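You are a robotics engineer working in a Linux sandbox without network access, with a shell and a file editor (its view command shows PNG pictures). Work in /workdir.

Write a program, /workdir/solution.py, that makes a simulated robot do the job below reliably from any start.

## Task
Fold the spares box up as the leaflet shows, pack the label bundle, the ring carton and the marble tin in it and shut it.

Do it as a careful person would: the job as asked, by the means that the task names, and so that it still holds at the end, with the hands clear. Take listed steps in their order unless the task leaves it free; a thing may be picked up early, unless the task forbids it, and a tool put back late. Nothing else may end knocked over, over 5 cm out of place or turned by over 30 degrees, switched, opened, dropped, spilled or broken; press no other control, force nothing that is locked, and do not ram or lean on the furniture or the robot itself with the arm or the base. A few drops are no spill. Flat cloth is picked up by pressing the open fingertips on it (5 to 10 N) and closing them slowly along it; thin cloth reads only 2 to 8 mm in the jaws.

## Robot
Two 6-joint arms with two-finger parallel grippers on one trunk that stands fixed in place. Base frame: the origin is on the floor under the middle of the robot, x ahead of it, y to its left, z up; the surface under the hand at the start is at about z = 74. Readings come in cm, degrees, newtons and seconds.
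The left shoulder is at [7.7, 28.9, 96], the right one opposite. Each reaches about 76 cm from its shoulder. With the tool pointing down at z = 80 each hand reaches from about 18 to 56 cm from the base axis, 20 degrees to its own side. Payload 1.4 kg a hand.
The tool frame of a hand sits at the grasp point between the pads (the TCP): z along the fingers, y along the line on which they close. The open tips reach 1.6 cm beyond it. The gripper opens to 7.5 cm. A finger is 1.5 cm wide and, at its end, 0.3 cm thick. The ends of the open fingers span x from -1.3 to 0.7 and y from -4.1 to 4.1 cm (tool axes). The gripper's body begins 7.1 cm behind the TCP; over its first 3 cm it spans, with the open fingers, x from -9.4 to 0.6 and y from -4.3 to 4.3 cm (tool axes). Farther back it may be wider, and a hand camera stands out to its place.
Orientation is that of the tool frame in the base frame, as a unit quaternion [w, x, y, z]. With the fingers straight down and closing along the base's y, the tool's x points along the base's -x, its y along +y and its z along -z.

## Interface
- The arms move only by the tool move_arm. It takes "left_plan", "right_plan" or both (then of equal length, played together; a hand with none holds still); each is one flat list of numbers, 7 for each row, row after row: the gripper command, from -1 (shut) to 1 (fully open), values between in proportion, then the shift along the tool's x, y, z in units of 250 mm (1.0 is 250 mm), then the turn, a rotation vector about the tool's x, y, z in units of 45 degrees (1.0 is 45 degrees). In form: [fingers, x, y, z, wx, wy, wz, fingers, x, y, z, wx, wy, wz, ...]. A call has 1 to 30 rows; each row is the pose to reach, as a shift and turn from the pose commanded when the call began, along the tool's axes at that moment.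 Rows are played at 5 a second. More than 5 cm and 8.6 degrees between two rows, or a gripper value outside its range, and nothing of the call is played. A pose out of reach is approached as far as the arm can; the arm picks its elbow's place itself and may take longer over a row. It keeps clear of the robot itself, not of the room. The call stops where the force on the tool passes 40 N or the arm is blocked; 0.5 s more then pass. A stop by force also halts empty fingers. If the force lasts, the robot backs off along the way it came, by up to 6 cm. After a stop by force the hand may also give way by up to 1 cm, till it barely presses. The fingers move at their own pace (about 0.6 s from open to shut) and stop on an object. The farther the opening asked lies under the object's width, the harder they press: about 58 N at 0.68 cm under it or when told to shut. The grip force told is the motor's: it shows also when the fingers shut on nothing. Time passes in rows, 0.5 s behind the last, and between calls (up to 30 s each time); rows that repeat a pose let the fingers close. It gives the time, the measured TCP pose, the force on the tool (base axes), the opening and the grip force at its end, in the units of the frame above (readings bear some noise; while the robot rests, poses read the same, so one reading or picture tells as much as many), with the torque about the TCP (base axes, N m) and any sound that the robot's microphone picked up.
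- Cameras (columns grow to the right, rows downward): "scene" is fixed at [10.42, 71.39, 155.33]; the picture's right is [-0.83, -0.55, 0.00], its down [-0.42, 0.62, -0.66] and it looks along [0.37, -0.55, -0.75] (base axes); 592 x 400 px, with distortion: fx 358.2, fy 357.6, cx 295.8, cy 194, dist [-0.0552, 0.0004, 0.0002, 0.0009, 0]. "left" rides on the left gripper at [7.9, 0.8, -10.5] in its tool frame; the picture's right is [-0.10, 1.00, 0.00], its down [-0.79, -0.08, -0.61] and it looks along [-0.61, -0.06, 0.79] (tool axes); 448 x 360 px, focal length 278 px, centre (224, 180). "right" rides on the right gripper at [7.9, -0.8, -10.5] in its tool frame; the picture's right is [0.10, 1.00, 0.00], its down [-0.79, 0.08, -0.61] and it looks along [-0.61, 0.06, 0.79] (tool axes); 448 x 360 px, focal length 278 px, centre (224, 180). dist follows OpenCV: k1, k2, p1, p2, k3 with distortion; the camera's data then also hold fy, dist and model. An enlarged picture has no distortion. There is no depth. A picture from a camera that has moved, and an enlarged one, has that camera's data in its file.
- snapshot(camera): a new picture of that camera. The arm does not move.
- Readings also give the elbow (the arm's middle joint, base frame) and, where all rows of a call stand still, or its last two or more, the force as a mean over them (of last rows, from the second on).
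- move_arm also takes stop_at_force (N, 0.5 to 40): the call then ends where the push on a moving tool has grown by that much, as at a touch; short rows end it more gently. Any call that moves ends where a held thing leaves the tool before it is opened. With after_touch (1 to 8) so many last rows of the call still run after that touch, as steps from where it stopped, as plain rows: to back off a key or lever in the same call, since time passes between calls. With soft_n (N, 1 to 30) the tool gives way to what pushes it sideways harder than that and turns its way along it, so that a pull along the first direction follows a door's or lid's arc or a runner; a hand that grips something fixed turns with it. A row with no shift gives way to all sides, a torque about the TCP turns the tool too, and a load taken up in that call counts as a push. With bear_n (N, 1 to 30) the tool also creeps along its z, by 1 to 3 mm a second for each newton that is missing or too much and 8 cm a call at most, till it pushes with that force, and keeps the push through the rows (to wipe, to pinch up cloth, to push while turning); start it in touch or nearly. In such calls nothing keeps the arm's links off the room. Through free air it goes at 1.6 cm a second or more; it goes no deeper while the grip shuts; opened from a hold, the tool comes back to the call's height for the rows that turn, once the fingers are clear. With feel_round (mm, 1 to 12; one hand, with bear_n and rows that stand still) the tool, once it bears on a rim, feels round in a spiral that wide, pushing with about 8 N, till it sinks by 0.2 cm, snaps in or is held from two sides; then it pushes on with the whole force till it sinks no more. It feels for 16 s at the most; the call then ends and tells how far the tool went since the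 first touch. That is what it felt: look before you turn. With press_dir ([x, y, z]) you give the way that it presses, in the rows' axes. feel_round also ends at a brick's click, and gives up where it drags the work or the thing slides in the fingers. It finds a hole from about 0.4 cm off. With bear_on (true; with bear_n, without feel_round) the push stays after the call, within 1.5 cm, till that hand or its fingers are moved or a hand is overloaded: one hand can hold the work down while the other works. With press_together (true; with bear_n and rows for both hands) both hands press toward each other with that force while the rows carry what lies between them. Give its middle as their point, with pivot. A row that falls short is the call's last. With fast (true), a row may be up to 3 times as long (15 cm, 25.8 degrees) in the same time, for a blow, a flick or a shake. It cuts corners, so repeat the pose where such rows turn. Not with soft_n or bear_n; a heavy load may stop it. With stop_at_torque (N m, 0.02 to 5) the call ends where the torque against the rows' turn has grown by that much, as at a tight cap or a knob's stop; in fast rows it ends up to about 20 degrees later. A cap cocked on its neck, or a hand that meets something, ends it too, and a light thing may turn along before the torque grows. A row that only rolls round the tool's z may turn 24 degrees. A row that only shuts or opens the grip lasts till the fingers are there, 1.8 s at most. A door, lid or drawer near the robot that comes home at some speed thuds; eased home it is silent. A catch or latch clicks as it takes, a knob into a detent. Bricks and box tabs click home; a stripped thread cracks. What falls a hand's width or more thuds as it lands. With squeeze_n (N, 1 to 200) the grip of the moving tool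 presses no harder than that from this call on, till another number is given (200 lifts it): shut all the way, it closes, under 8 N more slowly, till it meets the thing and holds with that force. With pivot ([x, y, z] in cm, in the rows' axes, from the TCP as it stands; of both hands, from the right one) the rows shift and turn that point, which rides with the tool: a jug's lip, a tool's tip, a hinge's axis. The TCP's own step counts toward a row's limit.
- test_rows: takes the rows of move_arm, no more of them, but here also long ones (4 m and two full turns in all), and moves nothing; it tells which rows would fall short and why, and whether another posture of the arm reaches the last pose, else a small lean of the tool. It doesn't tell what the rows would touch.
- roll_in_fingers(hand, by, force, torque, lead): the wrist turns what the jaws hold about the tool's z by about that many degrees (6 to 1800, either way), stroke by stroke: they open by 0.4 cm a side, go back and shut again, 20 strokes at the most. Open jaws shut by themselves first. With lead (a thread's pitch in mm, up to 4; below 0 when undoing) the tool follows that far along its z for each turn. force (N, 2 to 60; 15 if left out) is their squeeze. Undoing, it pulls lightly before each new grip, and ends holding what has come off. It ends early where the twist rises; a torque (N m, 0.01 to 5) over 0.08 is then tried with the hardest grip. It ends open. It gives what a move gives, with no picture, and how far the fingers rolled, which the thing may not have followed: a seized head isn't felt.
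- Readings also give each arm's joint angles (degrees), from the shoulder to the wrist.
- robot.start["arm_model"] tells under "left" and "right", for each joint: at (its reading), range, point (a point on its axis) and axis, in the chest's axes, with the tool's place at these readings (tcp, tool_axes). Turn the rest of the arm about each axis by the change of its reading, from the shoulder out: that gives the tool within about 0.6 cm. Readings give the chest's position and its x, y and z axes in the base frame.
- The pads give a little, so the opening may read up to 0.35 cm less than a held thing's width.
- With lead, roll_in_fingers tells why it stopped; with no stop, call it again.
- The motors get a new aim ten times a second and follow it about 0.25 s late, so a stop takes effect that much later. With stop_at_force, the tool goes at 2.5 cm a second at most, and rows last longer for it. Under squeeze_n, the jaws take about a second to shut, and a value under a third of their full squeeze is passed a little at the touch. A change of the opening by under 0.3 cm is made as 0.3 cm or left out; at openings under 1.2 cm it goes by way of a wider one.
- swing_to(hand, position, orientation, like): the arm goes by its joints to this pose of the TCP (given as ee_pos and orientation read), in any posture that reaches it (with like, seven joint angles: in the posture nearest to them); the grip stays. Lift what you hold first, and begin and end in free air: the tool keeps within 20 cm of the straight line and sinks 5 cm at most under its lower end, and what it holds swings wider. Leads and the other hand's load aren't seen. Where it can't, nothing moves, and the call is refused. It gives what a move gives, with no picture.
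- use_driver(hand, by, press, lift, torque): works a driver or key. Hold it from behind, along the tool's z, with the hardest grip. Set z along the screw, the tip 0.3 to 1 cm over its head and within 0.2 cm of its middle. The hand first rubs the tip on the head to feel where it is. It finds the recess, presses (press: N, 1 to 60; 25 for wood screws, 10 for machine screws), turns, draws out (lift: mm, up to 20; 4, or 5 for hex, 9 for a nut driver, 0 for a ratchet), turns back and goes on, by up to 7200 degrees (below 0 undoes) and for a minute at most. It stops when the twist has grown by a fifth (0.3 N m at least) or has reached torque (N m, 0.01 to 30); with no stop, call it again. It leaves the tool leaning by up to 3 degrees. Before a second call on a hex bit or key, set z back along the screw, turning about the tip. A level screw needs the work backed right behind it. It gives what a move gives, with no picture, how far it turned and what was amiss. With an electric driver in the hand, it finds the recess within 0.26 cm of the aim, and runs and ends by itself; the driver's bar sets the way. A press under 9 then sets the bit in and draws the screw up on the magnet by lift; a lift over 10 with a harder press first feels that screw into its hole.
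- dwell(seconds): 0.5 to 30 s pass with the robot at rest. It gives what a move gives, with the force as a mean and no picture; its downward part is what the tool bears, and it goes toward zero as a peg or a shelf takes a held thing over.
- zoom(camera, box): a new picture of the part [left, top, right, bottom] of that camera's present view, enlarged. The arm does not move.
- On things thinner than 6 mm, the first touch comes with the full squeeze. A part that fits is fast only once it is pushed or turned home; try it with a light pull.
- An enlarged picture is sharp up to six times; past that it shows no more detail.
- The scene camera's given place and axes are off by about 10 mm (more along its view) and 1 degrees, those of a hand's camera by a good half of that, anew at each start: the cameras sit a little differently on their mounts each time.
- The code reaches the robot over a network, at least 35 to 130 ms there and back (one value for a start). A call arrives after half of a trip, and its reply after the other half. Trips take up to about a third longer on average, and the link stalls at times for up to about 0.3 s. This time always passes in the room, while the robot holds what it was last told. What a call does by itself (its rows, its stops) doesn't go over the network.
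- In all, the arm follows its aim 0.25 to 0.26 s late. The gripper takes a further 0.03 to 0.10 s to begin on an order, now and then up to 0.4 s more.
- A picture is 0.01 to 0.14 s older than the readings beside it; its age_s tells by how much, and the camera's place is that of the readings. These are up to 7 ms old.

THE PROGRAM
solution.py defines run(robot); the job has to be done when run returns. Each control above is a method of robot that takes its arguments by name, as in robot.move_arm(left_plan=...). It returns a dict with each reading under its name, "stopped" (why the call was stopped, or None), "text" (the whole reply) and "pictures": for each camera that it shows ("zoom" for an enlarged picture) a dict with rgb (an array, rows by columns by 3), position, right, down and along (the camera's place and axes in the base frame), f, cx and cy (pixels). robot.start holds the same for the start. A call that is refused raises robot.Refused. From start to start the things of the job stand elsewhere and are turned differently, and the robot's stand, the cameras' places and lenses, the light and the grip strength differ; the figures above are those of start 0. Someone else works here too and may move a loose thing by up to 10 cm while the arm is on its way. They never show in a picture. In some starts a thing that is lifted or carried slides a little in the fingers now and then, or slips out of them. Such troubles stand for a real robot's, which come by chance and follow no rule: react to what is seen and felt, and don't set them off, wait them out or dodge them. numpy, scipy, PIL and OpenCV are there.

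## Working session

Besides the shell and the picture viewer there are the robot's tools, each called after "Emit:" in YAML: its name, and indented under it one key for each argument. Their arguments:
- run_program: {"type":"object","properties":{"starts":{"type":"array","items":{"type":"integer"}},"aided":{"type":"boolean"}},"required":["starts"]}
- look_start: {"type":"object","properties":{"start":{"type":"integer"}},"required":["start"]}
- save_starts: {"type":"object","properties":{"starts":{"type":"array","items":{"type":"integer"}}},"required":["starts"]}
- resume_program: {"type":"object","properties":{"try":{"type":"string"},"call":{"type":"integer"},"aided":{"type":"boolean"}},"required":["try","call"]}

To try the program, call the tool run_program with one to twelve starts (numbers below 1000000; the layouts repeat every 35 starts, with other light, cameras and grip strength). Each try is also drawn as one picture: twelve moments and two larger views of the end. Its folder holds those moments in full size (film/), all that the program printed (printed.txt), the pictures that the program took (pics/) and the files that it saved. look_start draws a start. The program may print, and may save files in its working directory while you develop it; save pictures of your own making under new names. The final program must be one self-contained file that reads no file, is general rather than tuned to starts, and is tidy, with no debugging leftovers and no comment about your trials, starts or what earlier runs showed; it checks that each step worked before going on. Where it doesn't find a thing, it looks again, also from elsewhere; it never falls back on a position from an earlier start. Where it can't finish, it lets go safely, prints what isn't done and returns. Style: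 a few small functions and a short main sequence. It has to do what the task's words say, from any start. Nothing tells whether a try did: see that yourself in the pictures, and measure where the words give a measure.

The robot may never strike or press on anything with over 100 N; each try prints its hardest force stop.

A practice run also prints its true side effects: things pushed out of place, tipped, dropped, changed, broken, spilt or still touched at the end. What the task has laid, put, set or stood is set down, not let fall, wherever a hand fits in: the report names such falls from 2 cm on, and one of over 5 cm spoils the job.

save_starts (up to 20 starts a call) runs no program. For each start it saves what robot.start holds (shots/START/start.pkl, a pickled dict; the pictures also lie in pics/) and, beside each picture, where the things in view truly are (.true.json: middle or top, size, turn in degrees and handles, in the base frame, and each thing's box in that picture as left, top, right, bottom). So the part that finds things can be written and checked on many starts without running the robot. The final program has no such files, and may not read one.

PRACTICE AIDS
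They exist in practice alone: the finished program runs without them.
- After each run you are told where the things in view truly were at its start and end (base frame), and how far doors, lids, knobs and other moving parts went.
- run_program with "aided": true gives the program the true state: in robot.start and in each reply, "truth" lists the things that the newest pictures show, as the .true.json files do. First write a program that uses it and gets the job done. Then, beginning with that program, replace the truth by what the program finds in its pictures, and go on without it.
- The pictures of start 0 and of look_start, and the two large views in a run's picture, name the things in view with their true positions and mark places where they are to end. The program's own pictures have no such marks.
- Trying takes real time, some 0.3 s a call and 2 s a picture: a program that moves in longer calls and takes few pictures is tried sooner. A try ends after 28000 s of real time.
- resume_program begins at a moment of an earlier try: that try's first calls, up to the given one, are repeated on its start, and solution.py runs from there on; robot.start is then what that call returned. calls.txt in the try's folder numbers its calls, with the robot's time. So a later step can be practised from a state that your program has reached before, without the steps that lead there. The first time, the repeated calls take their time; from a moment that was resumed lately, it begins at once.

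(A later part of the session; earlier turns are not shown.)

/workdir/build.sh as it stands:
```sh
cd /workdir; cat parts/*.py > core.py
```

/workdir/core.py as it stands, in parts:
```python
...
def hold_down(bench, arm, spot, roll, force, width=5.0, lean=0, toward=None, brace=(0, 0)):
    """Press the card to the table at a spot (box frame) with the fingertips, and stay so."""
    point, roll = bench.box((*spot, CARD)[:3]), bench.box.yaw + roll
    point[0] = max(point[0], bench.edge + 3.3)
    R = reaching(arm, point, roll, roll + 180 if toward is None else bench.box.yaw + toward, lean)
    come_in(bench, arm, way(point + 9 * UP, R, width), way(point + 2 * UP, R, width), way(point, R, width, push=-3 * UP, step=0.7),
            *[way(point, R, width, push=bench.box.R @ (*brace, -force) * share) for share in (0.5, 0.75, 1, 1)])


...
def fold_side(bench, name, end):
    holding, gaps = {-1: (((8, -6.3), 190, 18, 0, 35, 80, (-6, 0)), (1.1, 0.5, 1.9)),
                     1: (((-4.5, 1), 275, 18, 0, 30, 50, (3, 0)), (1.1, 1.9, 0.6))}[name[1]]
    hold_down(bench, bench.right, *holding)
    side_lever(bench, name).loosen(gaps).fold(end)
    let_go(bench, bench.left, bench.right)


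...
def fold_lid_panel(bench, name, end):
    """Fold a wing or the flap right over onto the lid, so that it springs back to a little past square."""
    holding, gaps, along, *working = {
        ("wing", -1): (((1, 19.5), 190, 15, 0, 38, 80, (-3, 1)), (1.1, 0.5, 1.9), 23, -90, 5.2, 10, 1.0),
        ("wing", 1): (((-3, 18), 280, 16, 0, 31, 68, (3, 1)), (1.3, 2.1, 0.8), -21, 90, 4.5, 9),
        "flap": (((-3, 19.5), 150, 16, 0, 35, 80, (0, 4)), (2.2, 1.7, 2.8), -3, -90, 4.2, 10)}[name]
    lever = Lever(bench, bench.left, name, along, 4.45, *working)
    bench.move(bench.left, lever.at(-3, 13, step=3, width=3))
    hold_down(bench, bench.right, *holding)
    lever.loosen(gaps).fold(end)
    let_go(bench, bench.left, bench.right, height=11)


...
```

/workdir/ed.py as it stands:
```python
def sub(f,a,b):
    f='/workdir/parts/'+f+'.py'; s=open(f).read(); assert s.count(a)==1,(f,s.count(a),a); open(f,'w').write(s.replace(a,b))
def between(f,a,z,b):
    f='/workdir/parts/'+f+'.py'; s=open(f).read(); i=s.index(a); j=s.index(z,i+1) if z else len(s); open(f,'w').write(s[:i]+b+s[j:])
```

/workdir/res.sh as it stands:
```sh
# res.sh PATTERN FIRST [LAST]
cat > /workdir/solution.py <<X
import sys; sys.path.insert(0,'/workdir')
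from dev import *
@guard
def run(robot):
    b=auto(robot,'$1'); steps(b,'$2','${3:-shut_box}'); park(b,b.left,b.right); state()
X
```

```bash
cd /workdir; cat t82.py; echo ------; cat t83.py; ls runs | tail -8; df -h . | tail -1
```

```text
from cards import *
from multiprocessing import Pool
import itertools
def go(args):
    spot,roll,lean,toward,X=args
    def f(b):
        hold_down(b,b.right,spot,roll,18,0,lean,toward,(3,0))
        T=b.box.inv@b.right.goal.tool
        P=np.vstack([T(v) for v in coll.hand(0).values()]); tree,_=cloud({('side',-1):84}); f.card=tree.query(P)[0].min()
        side_lever(b,('side',1)).loosen((1.1,)).fold(156)
    Lever.angle=lambda s:170
    o=trace(f,(X,14.6,1),{('side',-1):84,('side',1):15},4,False); o=[r for r in o if r[0]=='fold']
    return f"{args} card {f.card:.1f} "+' '.join(f"{r[1][0]:.1f}/{r[2][0]:.1f}{r[2][1][0]}{r[2][2][0]}/{r[4][0]:.0f}" for r in o[:4])+f" lim {min(r[3] for r in o):.0f}"
A=[((-4.5,1),275,30,50,37.6)]+[((x,y),roll,lean,toward,40.2) for (x,y) in ((-1.5,1),(-1.5,-1)) for roll in (260,275,295) for lean,toward in ((30,50),(38,50),(38,70),(34,30))]
for l in Pool(2).map(go,A): print(l)
------
from cards import *
from multiprocessing import Pool
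def go(args):
    kind,spot,roll,lean,toward,X=args
    def f(b):
        if kind=='s':
            hold_down(b,b.right,spot,roll,18,0,lean,toward,(3,0)); A={('side',-1):84}
        else:
            lever=Lever(b,b.left,('wing',1),-21,4.45,90,4.5,9); b.move(b.left, lever.at(-3, 13, step=3, width=3))
            hold_down(b,b.right,spot,roll,16,0,lean,toward,(3,1)); A={**TRAY,('wing',-1):97}
        P=b.box.inv(np.vstack([v for k,v in coll.parts('right',b.right.goal.tool.t,b.right.goal.tool.R,0).items()])); tree,_=cloud(A); f.card=tree.query(P)[0].min()
        if kind=='s': side_lever(b,('side',1)).loosen((1.1,)).fold(160)
        else: lever.loosen((1.1,)).fold(176)
        let_go(b,b.left,b.right,height=7.5 if kind=='s' else 11)
    Lever.angle=lambda s:170
    o=trace(f,(X,14.6 if kind=='s' else 3,1),{('side',-1):84,('side',1):15,('wing',1):15},3,False)
    return f"{args} card {f.card:.1f} "+' '.join(f"{r[0][:3]}{r[1][0]:.1f}/{r[2][0]:.1f}/{r[4][0]:.0f}" for r in o if r[1][0]<9)+f" lim {min(r[3] for r in o):.0f}"
A=[('s',(-4.5,1),275,30,50,37.6),('w',(-3,18),280,31,68,37.3)]+[('s',(0,1),roll,lean,toward,X) for X in (36.8,40.5) for roll,lean,toward in ((280,36,50),(290,38,55))]+[('w',(0,18),roll,lean,toward,X) for X in (36.5,40.5) for roll,lean,toward in ((280,31,68),(285,36,60),(295,36,62))]
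for l in Pool(2).map(go,A): print(l)
136_start47
136_start48
136_start52
136_start53
137_start48
138_start48
139_start33
139_start48
/dev/vda        252G   11G   71G  13% /
```

```bash
cd /workdir; cat > /tmp/e.py <<'X'
from ed import *
sub('5_fold',"    point[0] = max(point[0], bench.edge + 3.3)\n","")
sub('5_fold',"1: (((-4.5, 1), 275, 18, 0, 30, 50, (3, 0)),","1: (((0, 1), 290, 18, 0, 38, 55, (3, 0)),")
sub('6_lid',"((-3, 18), 280, 16, 0, 31, 68, (3, 1))","((0, 18), 295, 16, 0, 36, 62, (3, 1))")
X
PYTHONPATH=. python3 /tmp/e.py; sh build.sh; python3 t83.py; ls runs/139_start33; grep CK runs/139_start33/log.txt; sh res.sh '139_start33/ck_set_up.pkl' fold_sides
```

```text
('s', (-4.5, 1), 275, 30, 50, 37.6) card 0.9 hol5.1/7.8/24 fol6.9/10.6/23 fol6.8/9.6/25 fol7.6/10.1/24 fol8.3/10.8/24 fol8.6/11.2/24 fol8.5/10.9/24 lim 9
('w', (-3, 18), 280, 31, 68, 37.3) card 2.5 hol6.6/11.0/19 loo7.3/11.6/24 fol3.9/7.1/24 fol4.8/7.7/25 fol5.5/8.4/24 fol5.7/8.7/23 fol5.8/8.8/23 fol5.8/8.8/23 let3.7/6.4/18 lim 8
('s', (0, 1), 280, 36, 50, 36.8) card 3.0 hol5.4/7.9/25 loo8.9/12.9/26 fol5.0/8.3/25 fol4.8/7.5/25 fol5.5/7.8/25 fol6.1/8.5/26 fol6.5/8.9/26 fol6.4/8.7/26 let8.3/9.5/25 lim 11
('s', (0, 1), 290, 38, 55, 36.8) card 2.3 hol6.7/8.4/26 fol6.0/9.7/26 fol5.8/8.9/26 fol6.4/9.2/26 fol7.0/9.9/27 fol7.4/10.2/27 fol7.3/10.0/27 lim 11
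('s', (0, 1), 280, 36, 50, 40.5) card 3.0 hol5.2/7.7/25 loo8.9/12.8/28 loo8.8/13.1/25 fol5.2/8.9/25 fol4.8/7.6/25 fol5.4/7.9/25 fol6.0/8.6/25 fol6.3/9.0/26 fol6.2/8.7/25 let5.8/7.2/25 lim 1
('s', (0, 1), 290, 38, 55, 40.5) card 2.3 hol6.5/8.2/26 fol6.2/10.2/26 fol5.8/9.0/26 fol6.4/9.3/26 fol6.9/9.9/27 fol7.3/10.3/27 fol7.1/10.0/27 let6.6/8.1/26 lim 1
('w', (0, 18), 280, 31, 68, 36.5) card 3.5 hol5.2/8.1/20 loo4.8/8.9/25 fol2.1/4.4/22 fol2.6/5.1/22 fol3.2/5.6/23 fol3.4/6.0/23 fol3.4/6.0/23 fol3.4/6.0/23 let2.4/4.3/17 lim 10
('w', (0, 18), 285, 36, 60, 36.5) card 3.1 hol7.9/10.0/21 loo7.5/11.4/26 fol4.4/6.9/25 fol5.2/7.6/25 fol5.8/8.2/26 fol6.0/8.4/25 fol6.0/8.5/25 fol6.1/8.5/25 let4.2/5.9/18 lim 10
('w', (0, 18), 295, 36, 62, 36.5) card 3.2 hol8.3/10.6/21 loo8.0/12.7/26 fol5.0/8.4/26 fol5.8/9.1/26 fol6.4/9.6/26 fol6.6/9.7/26 fol6.6/9.7/26 fol6.6/9.7/26 let4.7/6.3/19 lim 10
('w', (0, 18), 280, 31, 68, 40.5) card 3.5 hol4.4/8.4/18 loo2.3/7.8/22 fol2.3/5.0/22 fol2.8/5.4/22 fol3.3/5.8/23 fol3.6/6.1/23 fol3.6/6.1/23 fol3.6/6.1/23 let-1.3/0.4/17 lim 1
('w', (0, 18), 285, 36, 60, 40.5) card 3.1 hol5.5/10.3/19 loo4.4/9.4/25 fol4.7/7.5/25 fol5.3/7.9/25 fol5.9/8.4/26 fol6.2/8.6/25 fol6.2/8.6/25 fol6.2/8.6/25 let1.2/2.2/18 lim 1
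('w', (0, 18), 295, 36, 62, 40.5) card 3.2 hol6.0/11.0/20 loo5.0/10.5/26 fol5.3/8.9/26 fol5.8/9.3/26 fol6.5/9.7/26 fol6.8/9.8/25 fol6.8/9.8/25 fol6.8/9.8/25 let1.7/2.6/18 lim 1
calls.txt
ck_set_up.pkl
film
film.png
log.txt
pics
pics.pkl
printed.txt
room_044.npy
room_063.npy
room_084.npy
solution.py
CK set_up 159
STUCK stopped in row 14 (right hand): the force on the tool passed its limit at 40 N (the readings are from after the stop); the commanded pose is now the measured one []
STUCK stopped in row 14 (right hand): the force on the tool passed its limit at 40 N (the readings are from after the stop); the commanded pose is now the measured one []
```

Emit:
resume_program:
  try: "139_start33"
  call: 159
  aided: true

```text
start 33: the program ran to its end; ended at 1189 s after 373 calls; force stops 0; side effects: none; picture: runs/140_start33/film.png
truly, at the start (base frame, cm): spares box middle [49.3, 30.2, 74.1], turned 12.0 degrees; label bundle middle [43.5, 3.0, 74.9], turned 169.0 degrees; spares box inside top [49.2, 30.4, 74.3], turned 12.0 degrees; ring carton middle [60.3, -0.6, 75.0], turned -7.0 degrees; spares box left side middle [36.7, 27.6, 74.1], turned to 0.0 degrees (shut 90.0, open 0.0); spares box left front ear middle [38.9, 17.3, 74.1], turned to -0.0 degrees (shut 90.0, open 0.0); big gear middle [44.4, -31.5, 77.0], turned -90.0 degrees; spares box left back ear middle [34.6, 37.9, 74.1], turned to 0.0 degrees (shut 90.0, open 0.0); gear guard middle [45.4, -56.0, 75.2], turned -90.0 degrees; idler gear middle [55.4, -32.5, 75.4], turned -90.0 degrees; spares box front wall middle [51.4, 19.8, 74.1], turned to -0.0 degrees (shut 90.0, open 0.0); spares box wall top middle [52.0, 16.9, 74.1], turned to -0.0 degrees (shut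 90.0, open 0.0); spares box back wall middle [47.1, 40.6, 74.1], turned to 0.0 degrees (shut 90.0, open 0.0); spares box inner wall middle [52.6, 14.0, 74.1], turned to 0.0 degrees (shut 90.0, open 0.0); spares box left lid wing middle [33.5, 48.3, 74.1], turned to 0.0 degrees (shut 90.0, open 0.0); spindle gear middle [53.9, -23.5, 77.5], turned -90.0 degrees
truly, at the end (base frame, cm): big gear middle [44.4, -31.5, 77.0], turned -90.0 degrees; spindle gear middle [53.9, -23.5, 77.5], turned -90.0 degrees; idler gear middle [55.4, -32.5, 75.4], turned -90.0 degrees; gear guard middle [45.4, -56.0, 75.2], turned -90.0 degrees; spares box back wall middle [39.9, 11.0, 76.8], turned to 87.8 degrees (shut 90.0, open 0.0); spares box front wall middle [39.5, -5.0, 76.8], turned to 89.5 degrees (shut 90.0, open 0.0); spindle gear middle [62.4, -23.5, 77.5], turned -90.0 degrees; spares box lid middle [39.7, 3.7, 79.1], turned to 94.7 degrees (shut 90.0, open 0.0); spares box left side middle [29.5, 3.2, 76.8], turned to 89.7 degrees (shut 90.0, open 0.0); crank middle [69.4, -33.4, 77.8], turned -90.0 degrees; filling nozzle middle [55.9, 68.0, 76.5], turned -90.0 degrees; crank rest middle [69.4, -33.5, 75.4], turned -90.0 degrees; spares box right side middle [49.9, 2.7, 76.8], turned to 89.7 degrees (shut 90.0, open 0.0)
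truly, parts that move: spares box left side turns from 90 (shut) to 0 (open) degrees: 0 at the start, -5.2 to 144.2 on the way, 89.7 at the end; spares box left front ear turns from 90 (shut) to 0 (open) degrees: -0 at the start, -21.9 to 150.8 on the way, 89.6 at the end; spares box left back ear turns from 90 (shut) to 0 (open) degrees: 0 at the start, -21.9 to 162 on the way, 89.7 at the end; spares box front wall turns from 90 (shut) to 0 (open) degrees: -0 at the start, -0 to 91.9 on the way, 89.5 at the end; spares box wall top turns from 90 (shut) to 0 (open) degrees: -0 at the start, -0.1 to 97.1 on the way, 88.9 at the end; spares box back wall turns from 90 (shut) to 0 (open) degrees: 0 at the start, -2.4 to 90.5 on the way, 87.8 at the end; spares box inner wall turns from 90 (shut) to 0 (open) degrees: 0 at the start, -1.6 to 109.4 on the way, 90.3 at the end; spares box left lid wing turns from 90 (shut) to 0 (open) degrees: 0 at the start, -5.9 to 172 on the way, 98.1 at the end
```

```bash
cd /workdir; grep -E "survey|STUCK|NOTE|CK|SOUND" runs/140_start33/log.txt | cut -c1-200; tail -2 runs/140_start33/log.txt; cp core.py solution.py
```

```text
179 survey m811 41.7,17.4,-4.1 s-=82(+3)
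186 survey m850 40.0,14.8,1.0
207 survey m711 40.2,15.0,1.0 s+=82(-0)
CK fold_sides 207
218 survey m794 40.5,15.2,1.0 e-+=90(-2)
229 survey m948 40.0,15.4,1.0 e++=95(+3)
239 survey m863 40.7,15.0,1.0 e--=83(+1)
249 survey m806 40.3,15.0,1.0 e+-=86(+0)
CK fold_ears 249
269 survey m1056 40.3,15.0,1.0 front=30(-2) top=44(+2)
STUCK stopped in row 5 (right hand): the held thing left the tool; the commanded pose is now the measured one []
297 survey m800 40.1,15.0,1.0 front=90(-1) top=77(+0) inner=102(-3)
SOUND heard: click, click
305 survey m892 40.4,14.7,1.0 front=90(+0) top=89(-6) inner=90(+4)
313 survey m864 40.4,14.9,1.0
CK fold_front 313
320 survey m846 39.4,4.3,-2.0
347 survey m894 40.1,4.1,-5.3 w-=53(-4)
354 survey m856 39.4,3.1,-2.0
370 survey m771 39.4,3.1,-2.0 w-=98(+0)
381 survey m830 39.7,3.1,-2.0 w+=17(+3)
396 survey m760 39.7,3.1,-2.0 w+=98(+1)
428 survey m711 39.9,3.4,-2.0 flap=61(-5)
442 survey m608 39.9,3.7,-2.0 back=32(+2) lid=0(+0)
CK fold_lid 442
461 survey m585 39.9,3.4,-2.0
484 survey m641 39.9,3.4,-2.0
504 survey m644 40.1,3.4,-2.0
CK pack_things 506
531 survey m426 39.9,2.6,-2.0 back=88(-3) w-=98(-3) lid=95(-2) flap=85(+1) w+=98(-3)
CK shut_box 531
CK shut_box 531
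 {'ls': 90, 'lfe': 90, 'lbe': 90, 'fw': 90, 'wt': 89, 'bw': 88, 'iw': 90, 'llw': 98, 'ld': 95, 'rbe': 90, 'rs': 90, 'lf': 85, 'rlw': 98, 'rfe': 90}
```

View /workdir/runs/140_start33/film.png

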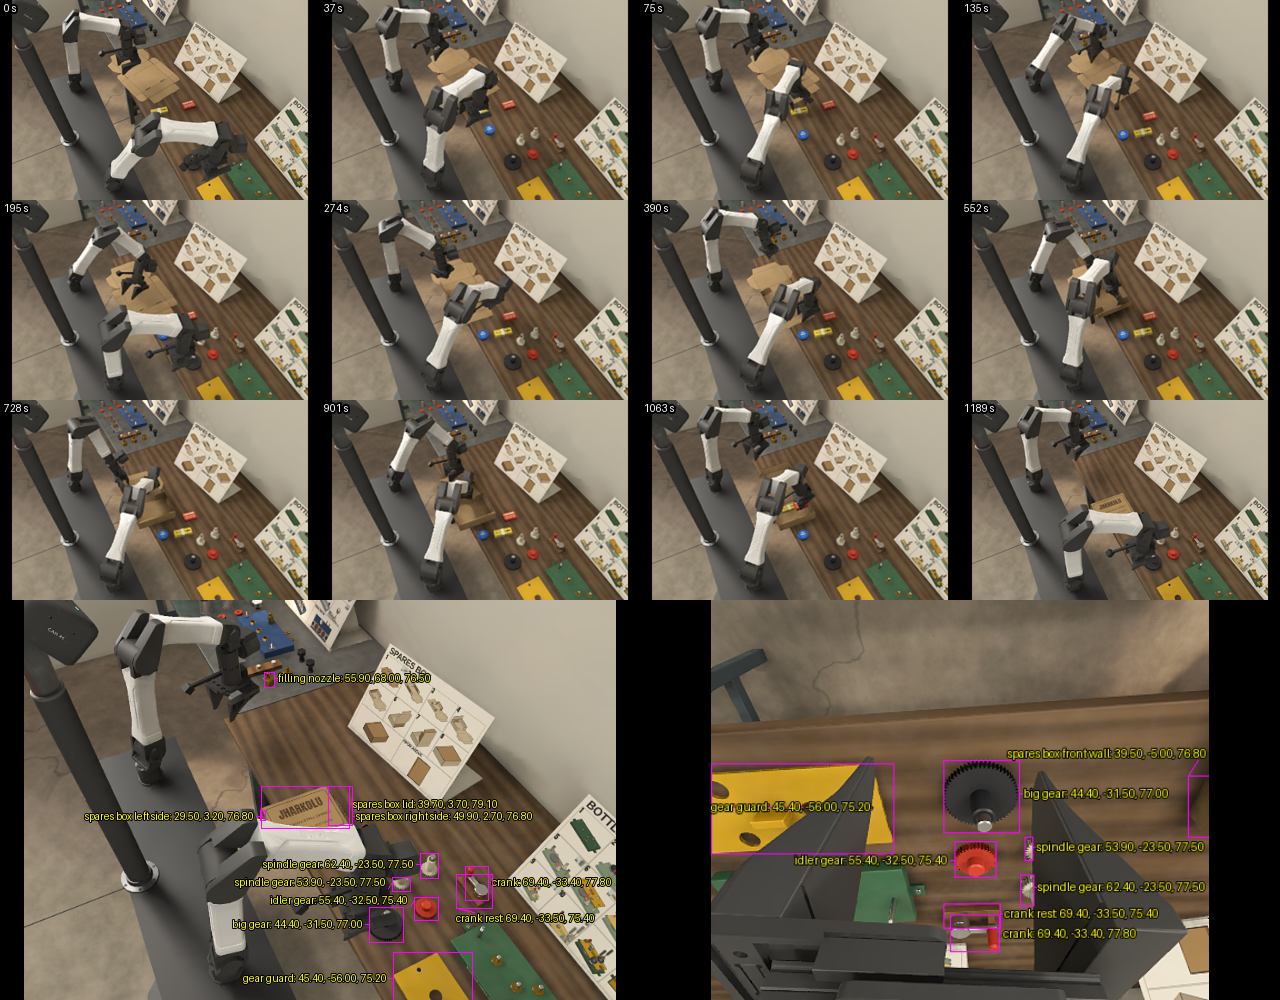

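```bash
cd /workdir; cmp core.py solution.py && echo same; rm -rf tmp/parts_141; cp -r parts tmp/parts_141
```

```text
same
```

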